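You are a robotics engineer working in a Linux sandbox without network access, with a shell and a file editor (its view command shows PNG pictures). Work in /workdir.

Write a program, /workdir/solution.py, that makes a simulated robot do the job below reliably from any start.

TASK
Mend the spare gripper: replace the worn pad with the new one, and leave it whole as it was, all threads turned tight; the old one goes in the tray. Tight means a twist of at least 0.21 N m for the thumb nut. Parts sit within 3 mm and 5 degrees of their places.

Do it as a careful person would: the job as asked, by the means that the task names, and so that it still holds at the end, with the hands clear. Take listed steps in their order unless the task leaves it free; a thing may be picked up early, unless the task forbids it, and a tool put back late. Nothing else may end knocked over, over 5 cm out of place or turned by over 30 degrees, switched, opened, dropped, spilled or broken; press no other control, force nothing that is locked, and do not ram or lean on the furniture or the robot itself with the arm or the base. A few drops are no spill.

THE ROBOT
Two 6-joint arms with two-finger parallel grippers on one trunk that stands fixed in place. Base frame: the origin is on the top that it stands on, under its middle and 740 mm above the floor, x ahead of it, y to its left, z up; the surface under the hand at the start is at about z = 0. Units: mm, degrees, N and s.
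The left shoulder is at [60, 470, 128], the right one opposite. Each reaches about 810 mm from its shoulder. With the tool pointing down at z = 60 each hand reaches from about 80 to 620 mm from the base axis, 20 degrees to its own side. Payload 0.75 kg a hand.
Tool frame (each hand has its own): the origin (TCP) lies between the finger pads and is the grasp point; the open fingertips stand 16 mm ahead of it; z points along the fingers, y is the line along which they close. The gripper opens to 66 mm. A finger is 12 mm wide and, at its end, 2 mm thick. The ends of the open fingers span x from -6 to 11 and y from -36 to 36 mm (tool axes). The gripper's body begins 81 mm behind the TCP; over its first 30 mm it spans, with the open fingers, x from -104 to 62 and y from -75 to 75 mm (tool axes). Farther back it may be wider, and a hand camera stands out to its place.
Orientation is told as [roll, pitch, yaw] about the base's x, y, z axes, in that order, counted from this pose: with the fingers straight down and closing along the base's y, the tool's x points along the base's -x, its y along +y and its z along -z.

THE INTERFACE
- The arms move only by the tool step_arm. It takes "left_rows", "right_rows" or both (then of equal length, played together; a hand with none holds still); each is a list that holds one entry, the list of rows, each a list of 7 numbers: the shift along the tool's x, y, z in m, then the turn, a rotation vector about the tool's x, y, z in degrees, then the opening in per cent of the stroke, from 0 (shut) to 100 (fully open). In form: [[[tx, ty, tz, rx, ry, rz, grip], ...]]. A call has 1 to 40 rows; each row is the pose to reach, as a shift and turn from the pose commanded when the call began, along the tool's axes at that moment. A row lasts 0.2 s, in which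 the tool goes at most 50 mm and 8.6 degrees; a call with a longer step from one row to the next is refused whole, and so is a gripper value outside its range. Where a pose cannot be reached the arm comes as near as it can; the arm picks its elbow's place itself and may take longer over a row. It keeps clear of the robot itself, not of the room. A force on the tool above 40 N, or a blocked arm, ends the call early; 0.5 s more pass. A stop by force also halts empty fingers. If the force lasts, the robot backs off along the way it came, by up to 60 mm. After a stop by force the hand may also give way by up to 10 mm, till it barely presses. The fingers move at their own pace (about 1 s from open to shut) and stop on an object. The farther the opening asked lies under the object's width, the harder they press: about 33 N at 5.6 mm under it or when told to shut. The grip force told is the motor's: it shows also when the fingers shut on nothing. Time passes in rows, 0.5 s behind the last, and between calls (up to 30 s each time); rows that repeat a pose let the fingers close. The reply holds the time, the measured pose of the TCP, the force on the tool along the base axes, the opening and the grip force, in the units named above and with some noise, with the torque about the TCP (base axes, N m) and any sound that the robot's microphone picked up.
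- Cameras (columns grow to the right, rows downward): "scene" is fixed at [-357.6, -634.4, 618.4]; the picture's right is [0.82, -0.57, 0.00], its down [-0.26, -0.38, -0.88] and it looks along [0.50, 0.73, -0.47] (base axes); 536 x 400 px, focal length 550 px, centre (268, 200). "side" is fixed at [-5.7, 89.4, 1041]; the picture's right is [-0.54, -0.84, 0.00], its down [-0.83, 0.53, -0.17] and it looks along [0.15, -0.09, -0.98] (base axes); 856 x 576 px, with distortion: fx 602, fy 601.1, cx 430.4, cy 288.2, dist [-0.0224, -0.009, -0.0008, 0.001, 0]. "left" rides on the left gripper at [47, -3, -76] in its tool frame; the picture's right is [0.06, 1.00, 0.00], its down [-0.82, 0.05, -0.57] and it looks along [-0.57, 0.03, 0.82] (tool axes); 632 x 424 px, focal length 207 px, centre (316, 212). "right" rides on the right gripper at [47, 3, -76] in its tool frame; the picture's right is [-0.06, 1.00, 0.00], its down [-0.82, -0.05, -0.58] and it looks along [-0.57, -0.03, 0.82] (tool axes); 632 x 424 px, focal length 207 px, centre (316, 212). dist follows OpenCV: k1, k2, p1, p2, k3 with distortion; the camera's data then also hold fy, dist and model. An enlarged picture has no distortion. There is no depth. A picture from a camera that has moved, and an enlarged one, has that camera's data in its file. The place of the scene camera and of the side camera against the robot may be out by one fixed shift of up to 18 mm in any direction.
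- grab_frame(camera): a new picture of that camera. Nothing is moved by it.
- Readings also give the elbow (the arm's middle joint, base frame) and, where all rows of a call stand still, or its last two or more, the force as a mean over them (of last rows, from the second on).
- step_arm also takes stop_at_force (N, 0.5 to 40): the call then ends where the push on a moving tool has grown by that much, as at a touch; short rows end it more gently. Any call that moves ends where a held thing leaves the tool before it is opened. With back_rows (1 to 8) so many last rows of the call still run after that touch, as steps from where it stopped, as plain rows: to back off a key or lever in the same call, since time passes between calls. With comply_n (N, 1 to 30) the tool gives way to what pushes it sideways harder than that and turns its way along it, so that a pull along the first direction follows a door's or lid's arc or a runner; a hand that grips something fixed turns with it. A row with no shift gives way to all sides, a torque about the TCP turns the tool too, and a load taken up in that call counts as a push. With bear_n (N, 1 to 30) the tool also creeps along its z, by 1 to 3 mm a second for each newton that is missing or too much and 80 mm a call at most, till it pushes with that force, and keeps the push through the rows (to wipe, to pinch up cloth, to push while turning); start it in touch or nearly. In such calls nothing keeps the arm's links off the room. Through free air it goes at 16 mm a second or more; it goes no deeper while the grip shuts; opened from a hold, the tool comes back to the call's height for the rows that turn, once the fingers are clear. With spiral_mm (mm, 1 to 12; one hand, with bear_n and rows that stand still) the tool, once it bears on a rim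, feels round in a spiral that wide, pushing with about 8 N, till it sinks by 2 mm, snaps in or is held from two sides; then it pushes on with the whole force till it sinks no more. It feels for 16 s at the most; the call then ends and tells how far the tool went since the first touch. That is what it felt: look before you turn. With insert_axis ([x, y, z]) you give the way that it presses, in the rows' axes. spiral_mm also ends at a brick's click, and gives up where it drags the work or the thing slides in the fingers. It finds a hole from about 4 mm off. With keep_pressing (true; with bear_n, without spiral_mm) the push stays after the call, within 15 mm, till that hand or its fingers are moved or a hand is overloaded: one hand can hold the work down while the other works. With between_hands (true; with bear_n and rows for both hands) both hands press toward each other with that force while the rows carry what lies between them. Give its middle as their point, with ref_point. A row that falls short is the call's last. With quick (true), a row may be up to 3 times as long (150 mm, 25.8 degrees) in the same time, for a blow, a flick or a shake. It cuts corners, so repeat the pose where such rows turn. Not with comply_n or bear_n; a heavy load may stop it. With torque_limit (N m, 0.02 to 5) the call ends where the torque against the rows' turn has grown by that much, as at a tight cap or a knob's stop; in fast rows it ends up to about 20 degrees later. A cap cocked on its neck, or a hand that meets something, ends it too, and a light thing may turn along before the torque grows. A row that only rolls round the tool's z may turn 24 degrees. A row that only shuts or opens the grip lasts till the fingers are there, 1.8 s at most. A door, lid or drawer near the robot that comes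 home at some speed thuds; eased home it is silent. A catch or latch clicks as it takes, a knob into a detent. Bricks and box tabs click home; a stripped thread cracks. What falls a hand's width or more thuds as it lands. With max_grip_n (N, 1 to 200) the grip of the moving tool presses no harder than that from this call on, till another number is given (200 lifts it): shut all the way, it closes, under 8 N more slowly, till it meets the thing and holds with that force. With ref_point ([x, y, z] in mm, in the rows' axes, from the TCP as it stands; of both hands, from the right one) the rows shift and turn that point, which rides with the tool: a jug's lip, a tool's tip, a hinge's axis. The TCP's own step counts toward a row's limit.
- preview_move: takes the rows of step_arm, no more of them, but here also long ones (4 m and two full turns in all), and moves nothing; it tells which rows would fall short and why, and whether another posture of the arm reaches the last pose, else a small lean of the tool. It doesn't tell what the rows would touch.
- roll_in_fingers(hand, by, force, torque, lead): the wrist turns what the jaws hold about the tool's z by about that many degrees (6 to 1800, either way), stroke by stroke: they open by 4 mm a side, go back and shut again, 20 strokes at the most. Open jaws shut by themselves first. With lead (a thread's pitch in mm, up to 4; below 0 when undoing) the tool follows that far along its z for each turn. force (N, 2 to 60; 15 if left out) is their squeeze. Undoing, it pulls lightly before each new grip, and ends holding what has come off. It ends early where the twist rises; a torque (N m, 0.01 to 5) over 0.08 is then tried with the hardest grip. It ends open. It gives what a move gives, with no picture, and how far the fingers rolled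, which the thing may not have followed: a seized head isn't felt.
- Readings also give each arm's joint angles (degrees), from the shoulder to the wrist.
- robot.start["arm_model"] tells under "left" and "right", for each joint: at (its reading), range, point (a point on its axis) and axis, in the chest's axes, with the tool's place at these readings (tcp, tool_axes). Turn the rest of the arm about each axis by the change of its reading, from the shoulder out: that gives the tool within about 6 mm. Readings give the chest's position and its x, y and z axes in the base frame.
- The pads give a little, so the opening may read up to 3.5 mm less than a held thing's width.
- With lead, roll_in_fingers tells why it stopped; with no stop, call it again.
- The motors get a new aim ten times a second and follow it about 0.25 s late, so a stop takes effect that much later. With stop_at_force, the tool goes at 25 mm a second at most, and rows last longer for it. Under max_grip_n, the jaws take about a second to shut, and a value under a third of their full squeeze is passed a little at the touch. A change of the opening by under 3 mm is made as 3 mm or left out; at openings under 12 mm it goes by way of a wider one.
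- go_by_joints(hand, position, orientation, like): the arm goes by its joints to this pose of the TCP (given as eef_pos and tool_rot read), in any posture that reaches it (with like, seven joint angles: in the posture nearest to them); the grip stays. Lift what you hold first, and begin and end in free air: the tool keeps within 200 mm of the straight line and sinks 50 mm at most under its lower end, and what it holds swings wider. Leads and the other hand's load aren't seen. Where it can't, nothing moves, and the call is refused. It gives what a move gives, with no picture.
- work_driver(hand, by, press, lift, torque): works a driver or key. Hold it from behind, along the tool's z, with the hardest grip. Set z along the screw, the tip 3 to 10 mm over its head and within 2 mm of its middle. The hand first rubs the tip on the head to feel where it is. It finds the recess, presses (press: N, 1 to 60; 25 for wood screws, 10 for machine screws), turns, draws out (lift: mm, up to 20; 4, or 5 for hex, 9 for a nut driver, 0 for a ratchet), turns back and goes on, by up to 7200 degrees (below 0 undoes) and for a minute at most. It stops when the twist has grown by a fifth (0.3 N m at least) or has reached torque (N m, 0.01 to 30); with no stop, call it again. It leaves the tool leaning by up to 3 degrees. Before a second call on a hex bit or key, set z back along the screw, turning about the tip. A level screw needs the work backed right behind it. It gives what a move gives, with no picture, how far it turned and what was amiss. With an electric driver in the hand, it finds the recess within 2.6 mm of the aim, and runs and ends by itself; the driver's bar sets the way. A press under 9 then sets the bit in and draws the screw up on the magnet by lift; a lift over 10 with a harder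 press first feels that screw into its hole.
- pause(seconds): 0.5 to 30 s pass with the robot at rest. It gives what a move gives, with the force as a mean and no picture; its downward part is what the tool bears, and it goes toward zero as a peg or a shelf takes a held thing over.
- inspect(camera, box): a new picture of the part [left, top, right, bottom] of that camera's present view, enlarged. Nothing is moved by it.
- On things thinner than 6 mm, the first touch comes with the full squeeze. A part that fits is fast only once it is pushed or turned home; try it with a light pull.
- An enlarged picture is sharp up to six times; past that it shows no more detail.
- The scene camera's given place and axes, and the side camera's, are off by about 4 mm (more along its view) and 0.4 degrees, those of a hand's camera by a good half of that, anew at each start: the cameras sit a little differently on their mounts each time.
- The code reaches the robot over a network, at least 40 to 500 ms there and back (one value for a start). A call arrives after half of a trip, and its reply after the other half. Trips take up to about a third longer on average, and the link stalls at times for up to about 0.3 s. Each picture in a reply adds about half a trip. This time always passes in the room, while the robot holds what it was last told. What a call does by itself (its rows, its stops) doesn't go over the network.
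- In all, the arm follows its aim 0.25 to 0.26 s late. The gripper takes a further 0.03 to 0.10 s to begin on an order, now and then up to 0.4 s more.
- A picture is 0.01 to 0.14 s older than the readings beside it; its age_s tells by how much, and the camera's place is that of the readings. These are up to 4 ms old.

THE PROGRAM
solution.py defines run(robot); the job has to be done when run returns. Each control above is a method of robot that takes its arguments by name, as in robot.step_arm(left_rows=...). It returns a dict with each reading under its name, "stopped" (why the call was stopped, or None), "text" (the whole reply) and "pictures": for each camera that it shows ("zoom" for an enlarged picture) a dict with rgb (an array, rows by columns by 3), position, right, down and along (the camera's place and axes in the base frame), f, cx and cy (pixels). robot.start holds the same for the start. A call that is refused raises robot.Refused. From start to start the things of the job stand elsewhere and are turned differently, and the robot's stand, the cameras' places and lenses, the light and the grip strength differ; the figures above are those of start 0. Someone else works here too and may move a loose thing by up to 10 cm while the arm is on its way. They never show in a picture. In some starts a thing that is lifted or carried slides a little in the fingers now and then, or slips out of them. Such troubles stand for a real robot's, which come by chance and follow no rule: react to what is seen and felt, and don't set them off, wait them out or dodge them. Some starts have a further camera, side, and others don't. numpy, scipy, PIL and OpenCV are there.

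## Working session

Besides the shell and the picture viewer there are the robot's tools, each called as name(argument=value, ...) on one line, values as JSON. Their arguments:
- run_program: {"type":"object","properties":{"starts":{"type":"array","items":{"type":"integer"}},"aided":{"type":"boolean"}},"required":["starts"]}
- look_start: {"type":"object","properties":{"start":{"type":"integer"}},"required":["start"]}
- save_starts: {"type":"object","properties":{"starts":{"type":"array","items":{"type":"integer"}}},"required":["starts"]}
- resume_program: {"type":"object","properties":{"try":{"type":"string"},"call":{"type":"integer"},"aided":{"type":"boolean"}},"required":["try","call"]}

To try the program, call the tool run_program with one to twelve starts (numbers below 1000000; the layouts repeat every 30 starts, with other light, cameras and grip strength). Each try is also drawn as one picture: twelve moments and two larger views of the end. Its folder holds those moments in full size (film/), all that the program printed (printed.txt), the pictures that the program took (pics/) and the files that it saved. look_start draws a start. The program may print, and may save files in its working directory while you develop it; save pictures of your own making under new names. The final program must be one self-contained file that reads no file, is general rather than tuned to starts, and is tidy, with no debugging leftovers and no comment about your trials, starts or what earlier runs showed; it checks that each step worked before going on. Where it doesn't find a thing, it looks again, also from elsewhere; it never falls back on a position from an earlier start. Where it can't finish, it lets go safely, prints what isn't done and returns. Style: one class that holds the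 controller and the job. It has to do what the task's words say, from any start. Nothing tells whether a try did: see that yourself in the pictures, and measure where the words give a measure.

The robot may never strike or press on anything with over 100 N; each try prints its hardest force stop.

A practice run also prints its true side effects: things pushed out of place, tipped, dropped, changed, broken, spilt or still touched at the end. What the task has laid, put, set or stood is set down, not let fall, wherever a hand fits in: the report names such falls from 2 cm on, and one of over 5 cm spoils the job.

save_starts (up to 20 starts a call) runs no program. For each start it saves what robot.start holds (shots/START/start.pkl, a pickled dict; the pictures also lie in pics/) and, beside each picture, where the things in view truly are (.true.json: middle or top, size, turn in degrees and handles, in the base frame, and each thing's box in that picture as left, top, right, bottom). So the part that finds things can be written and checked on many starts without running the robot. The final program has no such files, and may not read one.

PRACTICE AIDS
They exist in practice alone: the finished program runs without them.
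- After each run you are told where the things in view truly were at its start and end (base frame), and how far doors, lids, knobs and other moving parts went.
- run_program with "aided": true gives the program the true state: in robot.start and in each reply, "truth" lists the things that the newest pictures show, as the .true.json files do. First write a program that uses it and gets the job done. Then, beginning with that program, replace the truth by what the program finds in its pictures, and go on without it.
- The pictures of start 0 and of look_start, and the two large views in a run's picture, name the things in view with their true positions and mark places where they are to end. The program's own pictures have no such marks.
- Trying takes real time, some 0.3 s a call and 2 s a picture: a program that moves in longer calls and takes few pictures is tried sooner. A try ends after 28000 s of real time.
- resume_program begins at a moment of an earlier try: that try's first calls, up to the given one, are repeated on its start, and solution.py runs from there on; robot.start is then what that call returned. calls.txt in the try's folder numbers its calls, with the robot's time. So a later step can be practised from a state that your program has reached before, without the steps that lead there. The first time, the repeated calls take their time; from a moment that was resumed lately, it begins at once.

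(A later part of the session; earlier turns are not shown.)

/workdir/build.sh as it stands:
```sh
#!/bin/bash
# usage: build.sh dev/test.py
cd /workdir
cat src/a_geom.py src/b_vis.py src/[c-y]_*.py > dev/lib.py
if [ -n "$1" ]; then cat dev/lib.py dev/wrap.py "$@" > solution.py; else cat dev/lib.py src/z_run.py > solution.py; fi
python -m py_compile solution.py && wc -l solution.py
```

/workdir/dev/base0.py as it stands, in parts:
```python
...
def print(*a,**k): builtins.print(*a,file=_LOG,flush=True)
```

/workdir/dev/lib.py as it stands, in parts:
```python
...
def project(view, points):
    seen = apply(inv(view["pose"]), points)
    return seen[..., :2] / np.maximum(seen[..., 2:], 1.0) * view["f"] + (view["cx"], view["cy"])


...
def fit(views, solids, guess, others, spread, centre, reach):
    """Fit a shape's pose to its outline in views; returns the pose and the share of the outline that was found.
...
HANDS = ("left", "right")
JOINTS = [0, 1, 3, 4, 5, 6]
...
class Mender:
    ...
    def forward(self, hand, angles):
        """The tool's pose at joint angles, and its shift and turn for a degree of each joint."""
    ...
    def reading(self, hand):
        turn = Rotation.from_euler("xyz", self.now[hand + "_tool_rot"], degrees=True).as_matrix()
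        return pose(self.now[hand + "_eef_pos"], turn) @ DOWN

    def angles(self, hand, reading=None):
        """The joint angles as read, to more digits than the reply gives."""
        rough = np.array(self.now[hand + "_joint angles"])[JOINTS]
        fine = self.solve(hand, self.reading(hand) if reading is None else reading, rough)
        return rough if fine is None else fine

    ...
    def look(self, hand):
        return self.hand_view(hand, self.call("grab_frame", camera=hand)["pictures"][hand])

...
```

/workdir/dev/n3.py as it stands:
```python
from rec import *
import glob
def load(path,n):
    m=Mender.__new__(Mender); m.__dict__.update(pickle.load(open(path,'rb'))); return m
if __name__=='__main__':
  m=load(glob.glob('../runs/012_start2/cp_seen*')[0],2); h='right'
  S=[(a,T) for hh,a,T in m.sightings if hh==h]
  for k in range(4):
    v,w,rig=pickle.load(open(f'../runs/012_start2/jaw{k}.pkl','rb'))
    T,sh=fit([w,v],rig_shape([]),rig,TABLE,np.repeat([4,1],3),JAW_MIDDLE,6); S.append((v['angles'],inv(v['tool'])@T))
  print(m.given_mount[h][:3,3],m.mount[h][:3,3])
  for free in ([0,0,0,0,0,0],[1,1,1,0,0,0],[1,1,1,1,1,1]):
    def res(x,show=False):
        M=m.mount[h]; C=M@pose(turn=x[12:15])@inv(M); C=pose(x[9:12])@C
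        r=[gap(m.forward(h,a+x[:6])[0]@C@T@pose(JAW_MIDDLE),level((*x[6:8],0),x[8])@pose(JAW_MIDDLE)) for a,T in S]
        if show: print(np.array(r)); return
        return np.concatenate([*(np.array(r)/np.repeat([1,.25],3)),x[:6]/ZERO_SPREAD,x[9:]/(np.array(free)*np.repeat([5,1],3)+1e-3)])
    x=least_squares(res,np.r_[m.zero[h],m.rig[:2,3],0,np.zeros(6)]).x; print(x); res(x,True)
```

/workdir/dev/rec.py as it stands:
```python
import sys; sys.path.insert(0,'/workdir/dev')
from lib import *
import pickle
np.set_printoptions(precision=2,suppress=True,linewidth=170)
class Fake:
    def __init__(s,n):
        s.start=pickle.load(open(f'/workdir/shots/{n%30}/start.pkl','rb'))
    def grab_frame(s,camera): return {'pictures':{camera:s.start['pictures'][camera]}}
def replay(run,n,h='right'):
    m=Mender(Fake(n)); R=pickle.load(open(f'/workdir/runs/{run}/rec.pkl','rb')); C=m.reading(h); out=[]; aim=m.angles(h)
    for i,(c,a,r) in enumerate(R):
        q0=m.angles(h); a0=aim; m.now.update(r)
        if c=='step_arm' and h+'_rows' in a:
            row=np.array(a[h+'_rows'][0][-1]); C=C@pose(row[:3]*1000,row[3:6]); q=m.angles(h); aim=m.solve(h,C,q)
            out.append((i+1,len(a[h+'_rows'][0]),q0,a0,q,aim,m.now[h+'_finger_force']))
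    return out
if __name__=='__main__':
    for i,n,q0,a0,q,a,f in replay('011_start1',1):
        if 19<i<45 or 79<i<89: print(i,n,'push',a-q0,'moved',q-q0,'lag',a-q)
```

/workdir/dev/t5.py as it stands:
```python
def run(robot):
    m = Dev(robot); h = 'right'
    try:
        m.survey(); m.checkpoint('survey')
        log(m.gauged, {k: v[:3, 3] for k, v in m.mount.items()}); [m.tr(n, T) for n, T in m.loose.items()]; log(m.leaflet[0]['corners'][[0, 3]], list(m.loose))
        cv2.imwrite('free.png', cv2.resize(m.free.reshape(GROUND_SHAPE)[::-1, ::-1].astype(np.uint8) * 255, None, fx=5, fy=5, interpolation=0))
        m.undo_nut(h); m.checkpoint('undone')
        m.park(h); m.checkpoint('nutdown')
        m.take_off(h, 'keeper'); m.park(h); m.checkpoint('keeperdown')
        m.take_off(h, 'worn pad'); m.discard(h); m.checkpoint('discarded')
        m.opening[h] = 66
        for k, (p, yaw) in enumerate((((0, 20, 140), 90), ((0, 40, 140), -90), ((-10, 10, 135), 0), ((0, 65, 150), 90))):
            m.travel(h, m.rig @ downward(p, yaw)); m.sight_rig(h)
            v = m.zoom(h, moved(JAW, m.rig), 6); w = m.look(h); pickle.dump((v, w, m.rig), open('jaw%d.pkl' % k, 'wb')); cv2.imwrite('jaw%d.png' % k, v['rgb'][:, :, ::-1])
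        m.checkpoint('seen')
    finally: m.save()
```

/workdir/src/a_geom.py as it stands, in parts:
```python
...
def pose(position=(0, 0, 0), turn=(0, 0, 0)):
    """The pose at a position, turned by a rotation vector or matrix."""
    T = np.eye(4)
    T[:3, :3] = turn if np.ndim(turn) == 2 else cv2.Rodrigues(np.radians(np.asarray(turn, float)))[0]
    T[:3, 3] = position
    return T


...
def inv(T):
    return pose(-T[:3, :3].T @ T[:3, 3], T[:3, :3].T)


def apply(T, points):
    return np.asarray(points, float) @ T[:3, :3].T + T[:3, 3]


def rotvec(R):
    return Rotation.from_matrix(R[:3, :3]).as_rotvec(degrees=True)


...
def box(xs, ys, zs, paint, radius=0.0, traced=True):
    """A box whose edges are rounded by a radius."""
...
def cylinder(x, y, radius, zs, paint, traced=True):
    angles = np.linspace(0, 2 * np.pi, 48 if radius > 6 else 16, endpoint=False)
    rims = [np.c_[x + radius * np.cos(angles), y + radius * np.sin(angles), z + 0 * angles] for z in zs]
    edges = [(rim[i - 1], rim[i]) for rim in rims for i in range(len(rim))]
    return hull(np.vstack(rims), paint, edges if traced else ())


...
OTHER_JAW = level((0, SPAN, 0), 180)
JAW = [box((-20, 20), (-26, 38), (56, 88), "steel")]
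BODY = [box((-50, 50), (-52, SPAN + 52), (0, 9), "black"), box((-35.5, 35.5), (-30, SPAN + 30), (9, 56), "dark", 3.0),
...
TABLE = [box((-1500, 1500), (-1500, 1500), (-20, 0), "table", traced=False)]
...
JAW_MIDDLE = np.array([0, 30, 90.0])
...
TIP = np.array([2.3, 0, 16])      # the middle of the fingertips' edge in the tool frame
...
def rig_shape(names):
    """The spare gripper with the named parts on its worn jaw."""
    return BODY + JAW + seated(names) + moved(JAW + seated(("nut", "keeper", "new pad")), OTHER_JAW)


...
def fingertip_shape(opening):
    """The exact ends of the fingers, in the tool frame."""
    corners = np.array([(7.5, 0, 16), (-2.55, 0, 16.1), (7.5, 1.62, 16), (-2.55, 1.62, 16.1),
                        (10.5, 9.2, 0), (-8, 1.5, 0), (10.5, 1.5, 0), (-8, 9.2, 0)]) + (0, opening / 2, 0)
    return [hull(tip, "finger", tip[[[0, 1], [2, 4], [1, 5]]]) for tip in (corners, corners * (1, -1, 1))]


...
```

View /tmp/jaw.png

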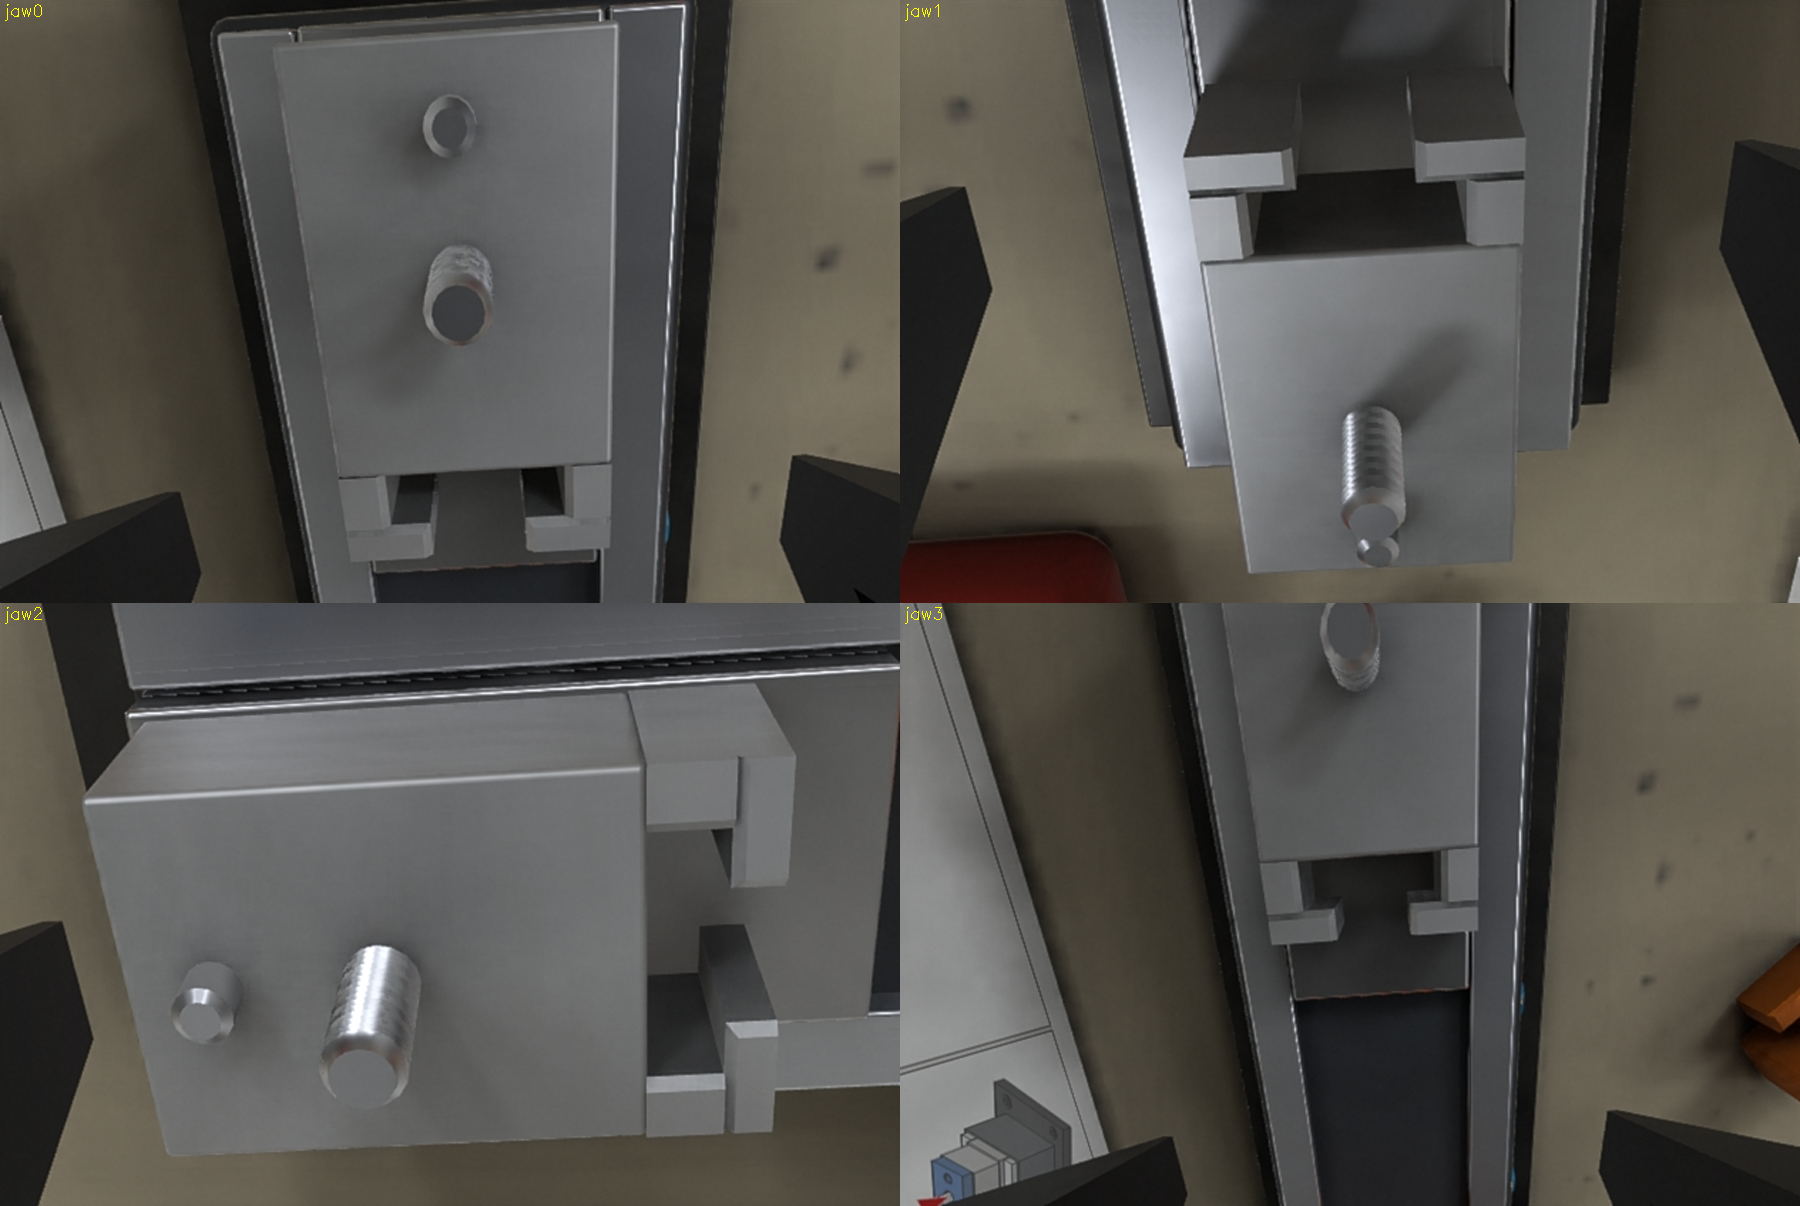

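```bash
cd /workdir/dev && cat > g1.py <<'E'
from n3 import *
m=load(glob.glob('../runs/012_start2/cp_seen*')[0],2)
V=[]
for k in range(4):
    v,w,rig=pickle.load(open(f'../runs/012_start2/jaw{k}.pkl','rb'))
    T,sh=fit([w,v],rig_shape([]),rig,TABLE,np.repeat([4,1],3),JAW_MIDDLE,6)
    T,sh=fit([w,v],rig_shape([]),T,TABLE,np.repeat([4,1],3),JAW_MIDDLE,2)
    V.append(dict(v,pose=inv(T)@v['pose'])); print(sh,V[-1]['pose'][:3,3],v['rgb'].shape,v['f'])
pickle.dump(V,open('/tmp/V.pkl','wb'))
s=632/900
def P(k,x,y): return (k,np.array([x-900*(k%2),y-603*(k//2)])*s)
def tri(name,*obs):
    r=least_squares(lambda p:np.concatenate([project(V[k],p)-u for k,u in obs]),[0,0,88.])
    print(name,r.x,np.abs(r.fun).max())
tri('stud top',P(0,458,314),P(1,1374,521),P(2,363,1078),P(3,1349,628))
tri('dowel top',P(0,449,127),P(1,1378,552),P(2,200,1020))
tri('block +x,+y',P(0,340,476),P(1,1519,247),P(2,646,1135),P(3,1259,862))
tri('block -x,+y',P(0,610,463),P(1,1203,263),P(2,640,768),P(3,1478,845))
tri('block +x,-y',P(0,275,47),P(1,1513,558),P(2,168,1156))
tri('block -x,-y',P(0,618,24),P(1,1250,572),P(2,85,800))
tri('lip +x outer',P(0,351,561),P(1,1524,137),P(2,773,1131),P(3,1272,944))
tri('lip -x outer',P(0,609,547),P(1,1184,155),P(2,795,755),P(3,1477,930))
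tri('lip +x inner top',P(0,424,557),P(1,1427,142),P(2,777,1036),P(3,1335,940))
tri('lip -x inner top',P(0,535,550),P(1,1280,150),P(2,790,884),P(3,1416,933))
tri('side +x inner top',P(0,378,477),P(1,1481,244),P(2,646,1092),P(3,1296,861))
tri('side -x inner top',P(0,573,465),P(1,1240,260),P(2,647,824),P(3,1447,849))
tri('side +x inner low',P(1,1467,242),P(2,646,1075))
tri('side +x outer far',P(1,1523,180),P(2,724,1132))
tri('lip +x inner low',P(1,1415,141),P(2,777,1020))
# rectified top view
def rect(v,z,xs=(-24,24),ys=(-30,46),s=14):
    X,Y=np.meshgrid(np.arange(xs[0],xs[1],1/s),np.arange(ys[1],ys[0],-1/s))
    u=project(v,np.stack([X,Y,0*X+z],-1))-.5
    im=cv2.remap(np.ascontiguousarray(v['rgb'][:,:,::-1]),u.astype(np.float32),None,cv2.INTER_CUBIC)
    im=cv2.convertScaleAbs(im,alpha=1.5)
    for y in range(-30,46,5): cv2.line(im,(0,int((ys[1]-y)*s)),(12,int((ys[1]-y)*s)),(0,255,255)); cv2.putText(im,str(y),(14,int((ys[1]-y)*s)+4),0,.4,(0,255,255))
    for x in range(-20,21,5): cv2.line(im,(int((x-xs[0])*s),0),(int((x-xs[0])*s),12),(0,255,255))
    return im
cv2.imwrite('/tmp/r.png',np.hstack([rect(v,88) for v in V[:3]]))
E
python g1.py
```

```text
0.8786707882534776 [ -3.72 -24.35 217.5 ] (424, 632, 3) 648.9
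0.8102493074792244 [  2.79  91.45 218.66] (424, 632, 3) 816.1
0.8242753623188406 [-57.45  17.33 211.53] (424, 632, 3) 939.4
0.8658318425760286 [ -3.67  17.81 230.75] (424, 632, 3) 461.1
stud top [  0.01  -0.64 108.27] 12.934879971646115
dowel top [  0.05 -17.11  94.67] 0.7633763272020531
block +x,+y [19.8  25.88 88.09] 7.8757148338779075
block -x,+y [-19.79  25.83  88.01] 8.619967918586127
block +x,-y [ 19.77 -25.76  87.7 ] 1.517274889114674
block -x,-y [-19.72 -25.59  87.85] 0.360815945043214
lip +x outer [20.1  39.8  87.78] 8.001222867602138
lip -x outer [-20.03  39.93  87.44] 8.310554507136942
lip +x inner top [ 8.58 39.79 87.64] 7.8812929898952575
lip -x inner top [-8.28 39.9  88.12] 9.404057887422965
side +x inner top [14.5  26.22 87.73] 8.544299656229697
side -x inner top [-14.64  26.2   88.19] 8.945488073332683
side +x inner low [13.19 26.57 86.77] 0.7575829517958255
side +x outer far [19.85 34.89 88.18] 0.3877231009485058
lip +x inner low [ 7.21 40.08 87.08] 0.2651452265506009
```

View /tmp/r.png

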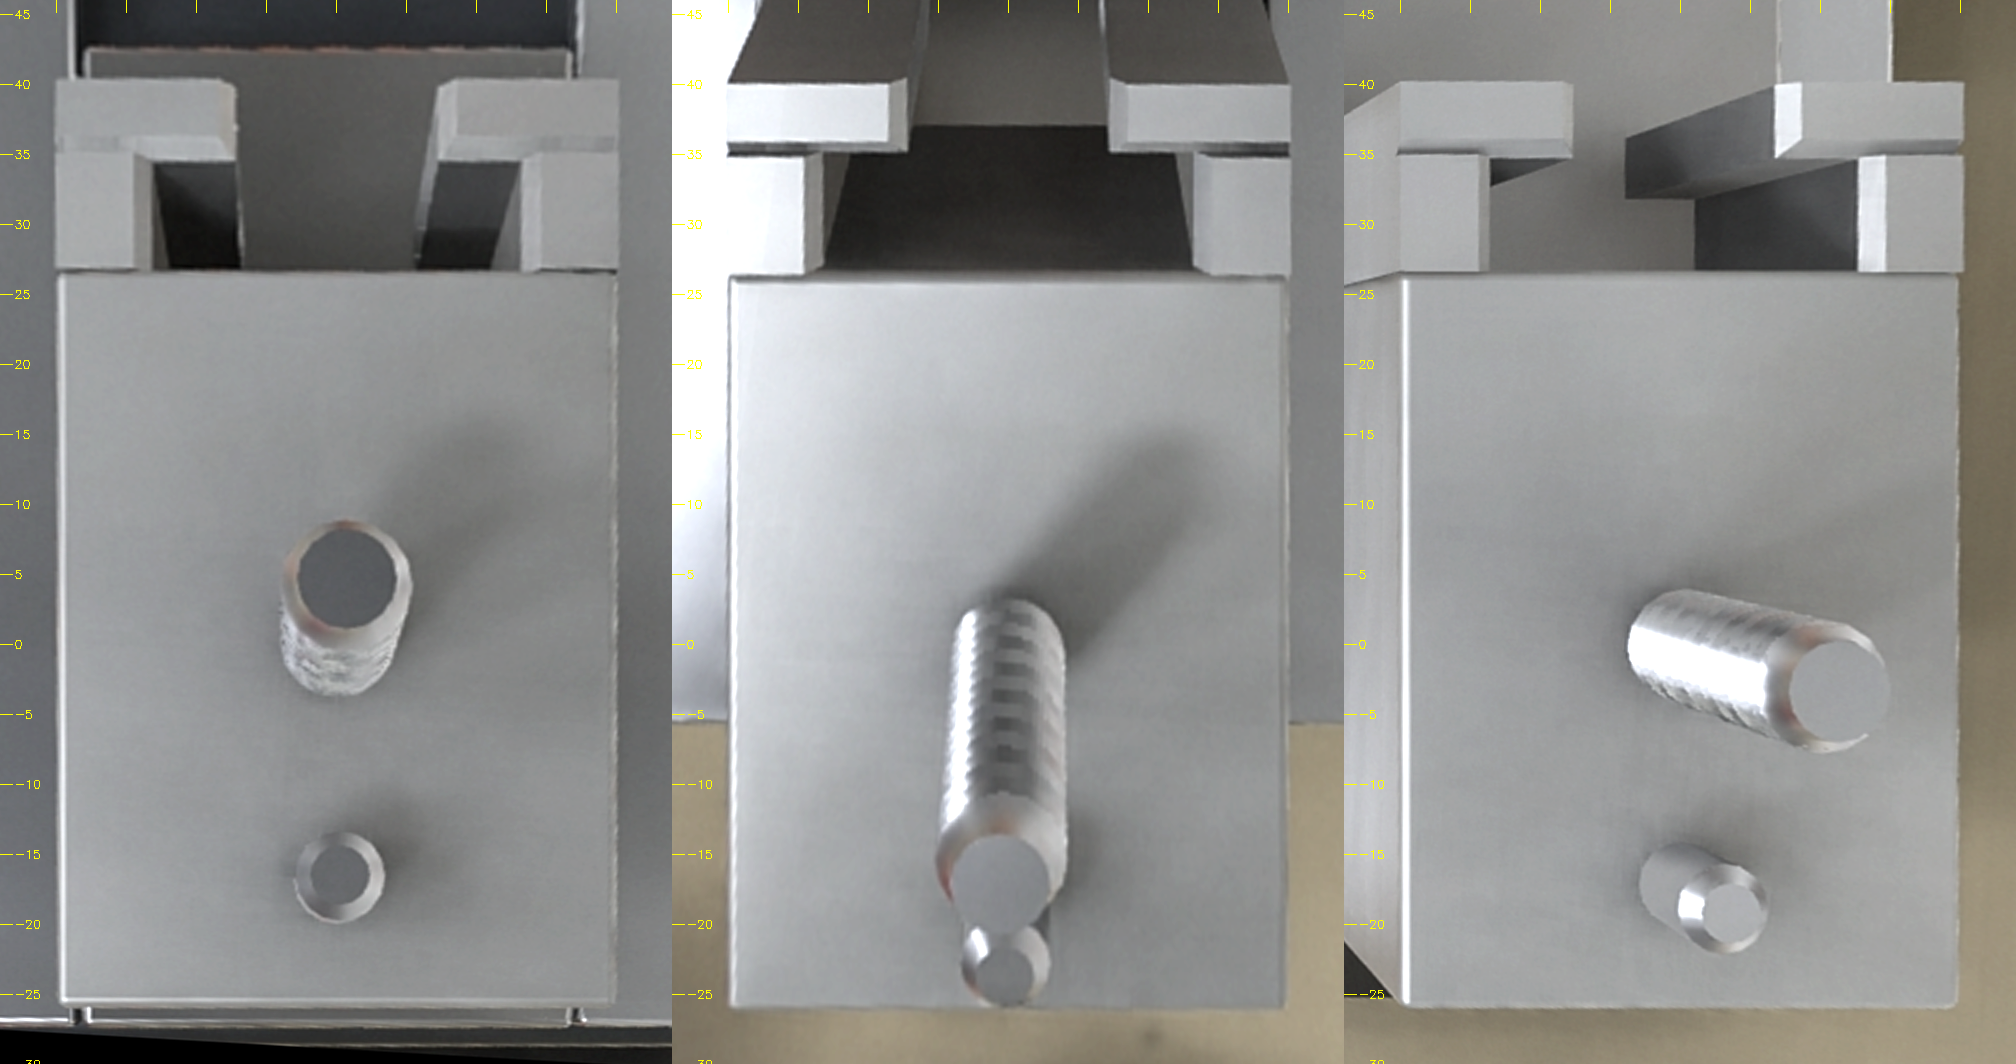

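```bash
cd /workdir/dev && cat > g2.py <<'E'
from rec import *
out=[]
for n in range(30):
    m=Mender(Fake(n)); row=[]
    for h in HANDS:
        tips=fingertip_shape(m.now[h+'_opening']); v=dict(m.look(h),mask=[])
        T,sh=fit([v],tips,v['tool'],TABLE,(3,3,3,.01,.01,.01),TIP,5)
        row+=[*(inv(v['tool'])@T)[:3,3],sh]
    print(n,np.array(row),m.given_mount['left'][:3,3],m.given_mount['right'][:3,3],rotvec(m.given_mount['right'])); out.append(row)
out=np.array(out)
for k in (0,4):
    g=out[:,k+3]>.8; print(g.sum(),out[g,k:k+3].mean(0),out[g,k:k+3].std(0))
E
python g2.py; cat m9.py | head -50; grep -h "fit 1 \|fit 3 " ../runs/*/log.txt ../runs/*/printed.txt | head
```

```text
0 [ 1.4  -1.13  2.22  1.    2.83 -1.36 -0.04  0.61] [ 47.11  -2.41 -75.57] [ 48.01   2.04 -76.47] [-26.8  -28.56  90.21]
1 [ 0.46 -0.99 -2.55  1.   -3.24  0.54  0.46  1.  ] [ 46.74  -2.99 -75.53] [ 46.92   3.63 -76.18] [-26.86 -28.64  90.16]
2 [2.99 0.83 1.24 1.   2.4  0.33 2.01 0.95] [ 46.78  -2.7  -75.62] [ 47.83   3.27 -76.02] [-26.73 -28.5   90.37]
3 [-2.21  0.27  1.79  0.7  -1.43  2.07  0.94  0.91] [ 46.83  -3.02 -75.42] [ 46.56   3.29 -76.71] [-26.96 -28.46  90.21]
4 [-1.01  0.32 -1.32  1.    1.01  0.63 -0.05  0.97] [ 46.97  -2.42 -75.53] [ 47.95   2.95 -76.39] [-26.88 -28.52  90.18]
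5 [ 0.27  0.83 -3.18  1.    3.65  1.65 -0.98  0.95] [ 46.76  -2.95 -75.49] [ 48.22   3.4  -76.57] [-26.86 -28.53  90.09]
6 [ 0.38  2.78 -1.65  1.   -3.15  1.51  1.93  0.97] [ 46.95  -2.97 -75.61] [ 45.87   3.35 -76.2 ] [-26.81 -28.54  90.24]
7 [ 2.98 -2.5  -1.75  0.88  1.12  0.81  3.04  0.95] [ 46.81  -2.19 -75.49] [ 48.29   2.53 -76.65] [-26.95 -28.54  90.19]
8 [ 1.34  1.58 -0.35  0.7   1.84 -0.68 -2.38  1.  ] [ 47.31  -2.68 -75.58] [ 46.76   1.84 -76.39] [-26.88 -28.59  90.27]
9 [-0.29 -0.79 -0.08  1.   -3.17  0.37  0.9   1.  ] [ 47.27  -2.37 -75.57] [ 48.03   1.68 -76.44] [-26.79 -28.45  90.31]
10 [ 0.6   0.4   0.98  0.97  2.77  1.62 -2.48  0.89] [ 47.14  -2.76 -75.5 ] [ 47.88   2.17 -76.61] [-26.76 -28.67  90.2 ]
11 [-0.45  2.38  0.26  0.97 -0.94  0.51 -2.21  0.89] [ 47.06  -2.98 -75.28] [ 46.1    3.28 -76.31] [-26.93 -28.6   90.28]
12 [ 1.8   0.75 -0.9   0.62 -3.49  0.78 -1.3   0.95] [ 47.05  -2.97 -75.71] [ 45.95   2.61 -76.22] [-26.82 -28.61  90.1 ]
13 [ 1.04  2.46 -0.3   1.    0.83 -0.07  0.94  1.  ] [ 46.81  -3.21 -75.49] [ 46.01   2.61 -76.52] [-26.83 -28.53  90.19]
14 [ 0.14 -1.03 -1.04  0.53 -0.64  1.5   0.48  0.95] [ 47.05  -3.15 -75.52] [ 46.72   3.8  -76.4 ] [-26.88 -28.49  90.23]
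15 [-2.25 -0.22 -0.08  0.39  1.42  0.46 -0.63  1.  ] [ 46.92  -2.59 -75.58] [ 47.94   2.56 -76.5 ] [-26.91 -28.51  90.3 ]
16 [-2.46  0.61  1.3   1.    1.32 -0.98 -0.88  0.7 ] [ 47.35  -2.87 -75.7 ] [ 46.66   1.41 -76.89] [-26.82 -28.6   90.25]
17 [ 2.38  1.49 -1.02  0.95  3.98 -2.76 -1.36  1.  ] [ 46.94  -2.65 -75.6 ] [ 47.2    3.49 -76.4 ] [-26.98 -28.46  90.12]
18 [ 2.96 -0.   -0.49  0.7   0.29 -0.24 -3.47  1.  ] [ 47.11  -2.89 -75.58] [ 46.82   1.68 -76.57] [-26.91 -28.62  90.25]
19 [ 3.18  2.58  0.07  0.68  0.74 -0.52 -1.19  1.  ] [ 47.15  -2.57 -76.  ] [ 47.87   2.04 -76.56] [-27.01 -28.54  90.17]
20 [-0.87  0.82 -0.41  1.    1.05 -0.47  1.53  0.92] [ 47.24  -2.78 -75.4 ] [ 46.68   2.05 -76.37] [-26.8  -28.62  90.21]
21 [ 0.97  0.6  -1.17  1.    0.74 -0.19 -0.16  0.86] [ 47.21  -2.98 -75.78] [ 46.72   1.52 -76.47] [-26.79 -28.51  90.17]
22 [ 0.53 -0.47 -1.06  1.    1.03  2.38 -2.11  1.  ] [ 47.14  -2.96 -75.5 ] [ 46.21   2.35 -76.3 ] [-27.04 -28.48  90.18]
23 [-2.23  0.51  0.05  1.   -1.24  1.12  2.38  0.95] [ 47.08  -2.71 -75.56] [ 45.82   3.29 -76.82] [-26.91 -28.42  90.13]
24 [ 1.99  0.35 -3.48  1.    0.75  1.73  2.64  1.  ] [ 46.71  -3.05 -75.69] [ 46.94   4.05 -76.62] [-26.85 -28.51  90.28]
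25 [0.32 1.27 0.03 1.   2.16 1.23 0.45 1.  ] [ 46.57  -2.79 -75.58] [ 46.88   3.74 -76.28] [-26.88 -28.49  90.22]
26 [ 1.48  0.48 -0.59  1.    0.73 -1.48 -3.13  1.  ] [ 47.48  -3.07 -75.76] [ 46.08   1.57 -76.16] [-26.86 -28.48  90.19]
27 [-0.42 -1.05 -0.61  0.38  1.56  0.24 -0.71  1.  ] [ 46.92  -2.93 -75.48] [ 45.88   2.25 -76.38] [-26.93 -28.52  90.26]
28 [ 1.2  -1.35  0.16  0.3   3.37 -0.54 -2.35  0.97] [ 46.7   -2.89 -75.6 ] [ 47.54   3.56 -76.5 ] [-26.83 -28.39  90.28]
29 [ 1.28 -2.55  0.25  0.98  2.72 -0.97 -2.47  1.  ] [ 46.91  -3.37 -75.53] [ 45.83   3.06 -76.23] [-26.84 -28.51  90.23]
21 [ 0.56  0.37 -0.58] [1.43 1.38 1.42]
28 [ 0.6   0.41 -0.33] [2.06 1.13 1.83]
from lib import *
import pickle
np.set_printoptions(precision=2,suppress=True,linewidth=160)
L=pickle.load(open('../runs/006_start1/log.pkl','rb')); last={}; V=[]
R=np.array([[-0.0602, -0.8168, -0.5738], [0.9982, -0.0487, -0.0355], [0.0011, -0.5749, 0.8183]])
for n,tag,kw,r,cmd in L:
    last.update(r)
    if tag in('zg100','zg60','zg30'): V.append((dict(r['pictures']['zoom'],mask=[]),last['right_opening']))
def tips(o,g):
    t,bx,bz,ox,oy,ix,iy=g; out=[]
    for s in(-1,1):
        P=(np.array([(7.5,0,16),(bx,0,bz),(7.5,t,16),(bx,t,bz),(ox,oy,0),(ix,iy,0),(ox,iy,0),(ix,oy,0)])+(0,o/2,0))*(1,s,1)
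        out.append(hull(P,'black',[(P[0],P[1]),(P[2],P[4]),(P[1],P[5])]))
        out[-1]['E']=[(P[0],P[1]),(P[2],P[4]),(P[1],P[5])]
    return out
def smp(o,g): return np.vstack([a+np.outer(np.linspace(.12,.88,12),b-a) for s in tips(o,g) for a,b in s['E']])
x=np.r_[1.6,-2.8,16.4,10,8,-8.6,1.9,49.6,3,-77.3,0,0,0]; x0=x.copy()
cam=lambda x:pose(x[7:10],Rotation.from_rotvec(x[10:],degrees=True).as_matrix()@Rotation.from_matrix(R).as_matrix())
for reach in(16,8,4,3):
    obs=[]
    for v,o in V:
        v['pose']=cam(x); X=smp(o,x[:7]); u=project(v,X); t=np.repeat(u[11::12]-u[::12],12,0); n=t[:,::-1]*(-1,1)/np.linalg.norm(t,axis=1)[:,None]
        sil=silhouette(v,tips(o,x[:7])); q=np.clip((u+4*n).astype(int),0,[631,423]); n[sil[q[:,1],q[:,0]]]*=-1
        off,cl=find_edges(v,u,n,np.tile(PAINT_TONES[PAINT['table']]-PAINT_TONES[PAINT['black']],(len(u),1)),reach)
        obs.append((n,(u*n).sum(1)+off,cl*((u>5)&(u<[627,419])).all(1)))
    def res(x): return np.concatenate([((project(dict(v,pose=cam(x)),smp(o,x[:7]))*n).sum(1)-g)*c for (v,o),(n,g,c) in zip(V,obs)]+[(x-x0)/[1,2,1,3,3,3,3,3,3,3,.2,.2,.2]*.3])
    s=least_squares(res,x,loss='soft_l1',f_scale=.5); x=s.x
print(x,res(x).std()); print(np.sqrt(np.diag(np.linalg.inv(s.jac.T@s.jac)))*.3)
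  fit 1 share 1.00 moved [-0.43  3.58 -1.15 -0.   -0.    0.  ] at [ 260.6  -326.84  278.98] yaw 89.9 tilt 179.6
  fit 3 share 0.89 moved [-0.36 -0.53  0.16  0.25 -0.09 -0.09] at [ 271.56 -125.58   -0.82] yaw -1.1 tilt 0.2
  fit 1 share 1.00 moved [-0.43  3.58 -1.15 -0.   -0.    0.  ] at [ 260.6  -326.84  278.98] yaw 89.9 tilt 179.6
  fit 3 share 0.89 moved [-0.35 -0.52  0.16  0.24 -0.09 -0.09] at [ 271.56 -125.57   -0.82] yaw -1.1 tilt 0.2
  fit 1 share 1.00 moved [-2.34  0.4  -2.54  0.   -0.   -0.  ] at [ 216.92 -341.06  326.04] yaw 0.1 tilt 179.6
  fit 3 share 0.98 moved [-2.94  0.85 -1.6   0.    0.   -0.  ] at [216.74 340.8  328.25] yaw 0.3 tilt 179.9
```

```bash
cd /workdir && python - <<'E'
import re
s=open('src/a_geom.py').read()
old='''JAW = [box((-20, 20), (-26, 38), (56, 88), "steel")]'''
new='''JAW = [box((-20, 20), (-26, 26.3), (56, 88), "steel", 0.5), box((-17.5, 17.5), (26, 60), (56, 62), "steel", traced=False),
       *(box((side * inner, side * 20), ys, (62, 88), "steel") for side in (-1, 1)
         for inner, ys in ((13.3, (26.3, 35)), (7.3, (35, 40)))),
       cylinder(0, 0, 3.9, (88, 108), "steel", False), cylinder(0, -17, 3, (88, 95), "steel", False)]'''
assert old in s
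open('src/a_geom.py','w').write(s.replace(old,new))
E
./build.sh dev/t5.py; cd dev; python n3.py; python g1.py | head -22
```

```text
1099 solution.py
[ 47.83   3.27 -76.02] [ 45.49   2.88 -78.55]
[  0.    -0.45  -0.06   1.88  -3.1   -1.39 275.85 -23.23   0.26   0.     0.     0.     0.     0.     0.  ]
[[-0.22 -0.01  2.09 -0.35  0.23  0.1 ]
 [ 0.29  0.33  0.12 -0.01 -0.23  0.01]
 [-0.39  0.7  -0.32  0.05 -0.05 -0.1 ]
 [-0.16  0.93 -0.02 -0.18 -0.02 -0.09]
 [ 0.12  1.37 -0.65 -0.05 -0.04  0.07]
 [-0.21  0.61 -0.    0.08 -0.06 -0.08]
 [-1.17 -3.65 -0.4  -0.04  0.2   0.01]
 [ 1.48 -1.99 -0.    0.03 -0.11 -0.09]
 [ 0.25  1.7  -0.11 -0.   -0.12  0.17]]
[  0.    -0.9   -0.35   1.88  -2.39  -0.49 273.98 -25.88  -0.64   2.06   0.5    5.45  -0.     0.     0.  ]
[[-0.52  0.97  0.98 -0.32  0.26  0.12]
 [-0.66 -0.63  0.08  0.   -0.25  0.01]
 [ 0.31 -0.16 -0.35  0.07 -0.08 -0.1 ]
 [ 0.44  0.14 -0.06 -0.15 -0.03 -0.1 ]
 [-0.01  0.26 -0.34 -0.03 -0.07  0.07]
 [ 0.19 -0.21  0.05  0.09 -0.08 -0.08]
 [-0.11 -0.46 -0.23 -0.02  0.18  0.01]
 [ 0.56 -0.31 -0.04  0.05 -0.14 -0.09]
 [-0.19  0.41  0.19  0.01 -0.14  0.17]]
[ -0.    -0.93  -0.37   1.81  -2.33  -0.45 274.19 -26.2   -0.62   2.11   0.18   5.82  -0.02   0.13   0.  ]
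[[-0.5   1.02  1.   -0.27  0.2   0.1 ]
 [-0.67 -0.62  0.06  0.05 -0.24  0.01]
 [ 0.3  -0.16 -0.38  0.04 -0.02 -0.1 ]
 [ 0.43  0.14 -0.08 -0.17  0.02 -0.09]
 [ 0.01  0.25 -0.33 -0.05 -0.01  0.06]
 [ 0.19 -0.21  0.03  0.07 -0.02 -0.07]
 [-0.13 -0.48 -0.21 -0.09  0.01  0.01]
 [ 0.54 -0.33 -0.03  0.11 -0.22 -0.08]
 [-0.19  0.39  0.21 -0.   -0.08  0.16]]
0.9226430298146656 [ -3.73 -24.37 217.51] (424, 632, 3) 648.9
0.8637083993660856 [  2.69  91.26 218.55] (424, 632, 3) 816.1
0.9 [-57.22  17.01 211.11] (424, 632, 3) 939.4
0.8772258669165885 [ -3.66  20.63 230.74] (424, 632, 3) 461.1
stud top [  0.01  -0.1  108.06] 3.3849561823368965
dowel top [  0.07 -17.08  94.48] 0.764488543958123
block +x,+y [19.74 26.21 88.11] 2.108057751316551
block -x,+y [-19.74  26.1   88.04] 2.1445306160551922
block +x,-y [ 19.81 -25.74  87.42] 1.2415263859791708
block -x,-y [-19.68 -25.55  87.7 ] 0.4207744778382221
lip +x outer [20.03 40.04 87.85] 2.0623059215913884
lip -x outer [-19.98  40.1   87.49] 1.973102484267912
lip +x inner top [ 8.54 40.01 87.71] 2.6903562968049073
lip -x inner top [-8.26 40.09 88.19] 3.154006850691559
side +x inner top [14.45 26.54 87.76] 3.477365647948602
side -x inner top [-14.61  26.47  88.23] 2.065473554442292
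side +x inner low [13.21 26.54 86.54] 0.6658818367648678
side +x outer far [19.87 34.85 87.93] 0.3115085290912134
lip +x inner low [ 7.24 40.03 86.84] 0.09615711474305044
```

```bash
cd /workdir/dev && cat > g3.py <<'E'
from rec import *
for n in range(8):
    m=Mender(Fake(n)); row=[]
    for h in HANDS:
        M=m.model[h]; T=pose(M['tcp'],np.array(M['tool_axes']).T)
        p=apply(inv(T),M['point'][6]); a=T[:3,:3].T@M['axis'][6]
        rough=np.array(m.now[h+'_joint angles'])[JOINTS]
        row+=[*(p-a*p[2]/a[2])[:2],*np.degrees(a[:2]),*(m.angles(h)-rough)]
    print(n,np.array(row))
print(m.model['right'])
R=pickle.load(open('../runs/012_start2/rec.pkl','rb')); m=Mender(Fake(2))
for c,a,r in R[20:60]:
    if c=='step_arm':
        m.now.update(r); h='right'; rough=np.array(m.now[h+'_joint angles'])[JOINTS]; print(rough,m.angles(h)-rough,(inv(m.forward(h,rough)[0])@m.reading(h))[:3,3],r['right_opening'])
E
python g3.py
```

```text
0 [ 0.1  -0.04 -0.05 -0.    0.02  0.03 -0.01 -0.06 -0.03 -0.01  0.05  0.    0.04  0.    0.01  0.01 -0.05  0.05  0.08 -0.01]
1 [ 0.    0.   -0.05 -0.   -0.    0.01 -0.08 -0.01  0.05 -0.03  0.13 -0.02  0.04  0.    0.01 -0.03  0.04  0.01  0.01  0.07]
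2 [ 0.09  0.01 -0.05 -0.   -0.04  0.03 -0.07 -0.04  0.08  0.03  0.03 -0.05  0.05  0.   -0.02  0.08 -0.14  0.01  0.15 -0.09]
3 [ 0.06  0.04 -0.05 -0.    0.04 -0.01 -0.    0.05  0.03  0.02  0.07 -0.03  0.04  0.    0.01  0.01  0.01  0.02 -0.06  0.06]
4 [ 0.05  0.03 -0.04 -0.   -0.03 -0.01  0.08  0.02 -0.01 -0.02  0.14 -0.02  0.05 -0.    0.01  0.05 -0.01  0.08 -0.01  0.06]
5 [ 0.   -0.03 -0.04 -0.   -0.02 -0.08  0.06 -0.05  0.01 -0.04  0.14  0.    0.04 -0.    0.    0.03 -0.04  0.04 -0.    0.03]
6 [ 0.1  -0.03 -0.05 -0.   -0.   -0.04  0.03  0.07 -0.06 -0.01  0.08 -0.    0.04 -0.   -0.    0.07 -0.1  -0.04  0.01  0.05]
7 [ 0.13 -0.   -0.05 -0.   -0.01 -0.03  0.05  0.02 -0.11  0.09  0.04 -0.05  0.04  0.   -0.02  0.04  0.01  0.05  0.05  0.03]
{'at': [59.8, 9.7, 0.0, 62.34, 0.04, 109.14, 59.53], 'range': [[-175.0, 175.0], [-104.0, 70.0], [0.0, 0.0], [2.0, 178.0], [-175.0, 175.0], [-105.0, 126.0], [-175.0, 175.0]], 'point': [[60.0, -470.0, -48.0], [60.0, -470.0, 0.0], [60.0, -470.0, 0.0], [115.0, -375.6, 285.7], [210.6, -211.2, 347.4], [258.5, -128.9, 378.2], [257.4, -130.8, 273.5]], 'axis': [[0.0, 0.0, 1.0], [-0.8643, 0.503, 0.0], [0.0, 0.0, 0.0], [-0.8643, 0.503, 0.0], [0.4785, 0.8222, 0.3084], [-0.8644, 0.5028, 0.0007], [-0.0109, -0.0174, -0.9998]], 'slides': [False, False, False, False, False, False, False], 'tcp': [256.4, -132.4, 178.5], 'tool_axes': [[-0.9999, -0.0041, 0.0102], [-0.0043, 0.9998, -0.0174], [-0.0101, -0.0174, -0.9998]]}
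[ 67.2  31.9  49.9  -2.  102.1  18.6] [-0.05  0.05 -0.11  0.03  0.05  0.06] [-0.29 -0.28 -0.13] 43.9
[ 64.7  30.4  63.4  -2.2  90.7 -24.4] [-0.03 -0.01 -0.15 -0.03  0.08 -0.05] [-0.04 -0.45 -0.82] 43.9
[ 64.6  30.2  67.2  -2.2  86.3 -24.4] [-0.01  0.1  -0.2   0.03  0.19  0.02] [-0.12 -0.03 -0.18] 43.9
[ 64.5  30.2  67.5  -2.   86.3 149.8] [-0.02  0.05 -0.07 -0.05  0.1  -0.06] [-0.22  0.21  0.04] 43.9
[ 64.2  30.2  67.7  -1.9  85.8 149.6] [ 0.04  0.01 -0.07  0.04  0.09 -0.02] [ 0.17 -0.41 -0.31] 43.9
[ 64.2  30.2  67.9  -1.9  85.8 149.6] [ 0.04 -0.03 -0.06 -0.01  0.01 -0.01] [ 0.29 -0.13 -0.61] 43.9
[ 64.2  29.8  67.9  -1.8  85.6 149.6] [ 0.04  0.02 -0.09 -0.03  0.06 -0.02] [ 0.27 -0.15 -0.36] 43.9
[ 64.2  29.8  67.9  -1.7  85.7 149.6] [ 0.06  0.01 -0.08 -0.04  0.01 -0.01] [ 0.43 -0.17 -0.37] 28.4
[  63.9   29.6   68.    -2.    85.5 -149.7] [ 0.05  0.06 -0.06 -0.02  0.    0.05] [ 0.05 -0.46  0.13] 28.4
[  63.9   29.6   68.    -1.9   85.5 -150. ] [ 0.03  0.07 -0.12 -0.01  0.06  0.02] [ 0.12 -0.34  0.02] 42.2
[ 64.   29.6  67.9  -1.9  85.6 149.6] [-0.06 -0.03 -0.02  0.09  0.01 -0.03] [-0.07  0.18 -0.33] 42.2
[ 64.   29.6  67.9  -1.   85.9 149.6] [-0.03 -0.06 -0.04 -0.02 -0.01 -0.06] [-0.02  0.35 -0.66] 42.2
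[ 63.9  29.6  67.9  -1.1  85.9 149.6] [ 0.03 -0.1   0.01  0.   -0.07 -0.  ] [ 0.23 -0.11 -0.77] 28.4
[  63.6   29.5   67.8   -1.1   85.9 -150. ] [ 0.01 -0.02  0.05 -0.03  0.02  0.01] [-0.23  0.11  0.11] 28.4
[  63.6   29.5   67.8   -1.    86.3 -150.2] [ 0.03  0.05 -0.11 -0.03  0.1   0.  ] [ 0.   -0.19 -0.13] 42.2
[ 63.7  29.5  67.8  -0.8  86.  149.6] [-0.01 -0.   -0.06 -0.08  0.02 -0.06] [-0.04  0.36 -0.31] 42.2
[ 63.8  29.5  67.8  -0.8  86.  149.9] [-0.05 -0.   -0.02  0.03  0.03 -0.  ] [-0.2   0.21 -0.09] 28.1
[  63.6   29.5   67.8   -1.1   86.1 -149. ] [ 0.06 -0.01 -0.11 -0.05  0.04  0.05] [ 0.08 -0.37 -0.68] 28.1
[  63.6   29.5   67.7   -1.    86.4 -149.8] [ 0.01  0.07 -0.19 -0.    0.17 -0.02] [ 0.07 -0.17 -0.42] 42.2
[ 63.6  29.5  67.7  -0.9  85.8 149.3] [ 0.02 -0.03 -0.05  0.02  0.12 -0.04] [-0.06 -0.3  -0.53] 42.2
[ 64.2  29.6  67.5  -1.8  86.2 150.1] [ 0.02 -0.   -0.16  0.01  0.16  0.02] [ 0.09 -0.09 -0.84] 42.2
[ 64.2  29.9  67.   -1.8  86.7 150.3] [ 0.05 -0.04 -0.04 -0.05  0.1  -0.04] [-0.04 -0.34 -0.58] 28.1
[  64.    29.9   66.9   -2.2   87.  -149. ] [ 0.03  0.06 -0.14 -0.04  0.14 -0.02] [ 0.01 -0.16 -0.27] 28.1
[  64.1   29.9   66.8   -2.1   87.  -149.4] [ 0.01  0.   -0.05  0.09  0.02 -0.06] [-0.11 -0.36 -0.2 ] 42.2
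[ 64.3  29.9  66.7  -1.8  86.7 149.3] [-0.04  0.04  0.01 -0.01  0.07 -0.04] [-0.4   0.16  0.34] 42.2
[ 64.3  30.   66.7  -1.9  87.6 149.3] [ 0.01 -0.03 -0.1  -0.05  0.08  0.02] [ 0.    0.14 -0.72] 42.2
[ 64.2  29.9  66.7  -2.1  87.4 149.3] [0.04 0.02 0.01 0.03 0.04 0.05] [ 0.08 -0.45  0.21] 28.4
[  64.1   29.9   66.8   -2.1   87.4 -150. ] [-0.02  0.02 -0.2  -0.06  0.16  0.  ] [ 0.36  0.21 -0.89] 28.4
[  64.1   29.9   66.6   -2.1   87.9 -150.3] [-0.01  0.04 -0.16  0.03  0.18 -0.03] [ 0.01  0.01 -0.47] 42.2
[ 64.1  29.9  66.6  -1.8  87.5 149.4] [ 0.03 -0.09  0.06 -0.03 -0.11  0.03] [ 0.17 -0.08 -0.42] 42.2
[ 64.1  29.8  66.6  -1.7  87.4 149.8] [ 0.02  0.05 -0.   -0.01  0.08  0.01] [-0.12 -0.24  0.42] 28.1
[  64.    29.8   66.6   -2.1   87.5 -149.2] [ 0.05 -0.03 -0.02 -0.02  0.02 -0.02] [-0.21 -0.3  -0.33] 28.1
[  64.1   30.1   66.1   -2.1   88.  -149.6] [-0.03 -0.03 -0.02  0.03  0.03  0.07] [ 0.02  0.13 -0.35] 28.1
[  64.    30.    66.2   -2.1   87.9 -149.6] [ 0.05  0.02 -0.03  0.03  0.09  0.05] [-0.42 -0.35 -0.04] 28.1
[  64.    30.    66.2   -2.    87.9 -149.6] [ 0.06  0.03 -0.07 -0.07  0.12  0.06] [-0.28 -0.18 -0.15] 42.2
[ 64.   30.   66.3  -1.8  87.3 149.5] [ 0.05  0.   -0.04  0.08  0.14  0.04] [ 0.11 -0.78 -0.21] 42.2
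```

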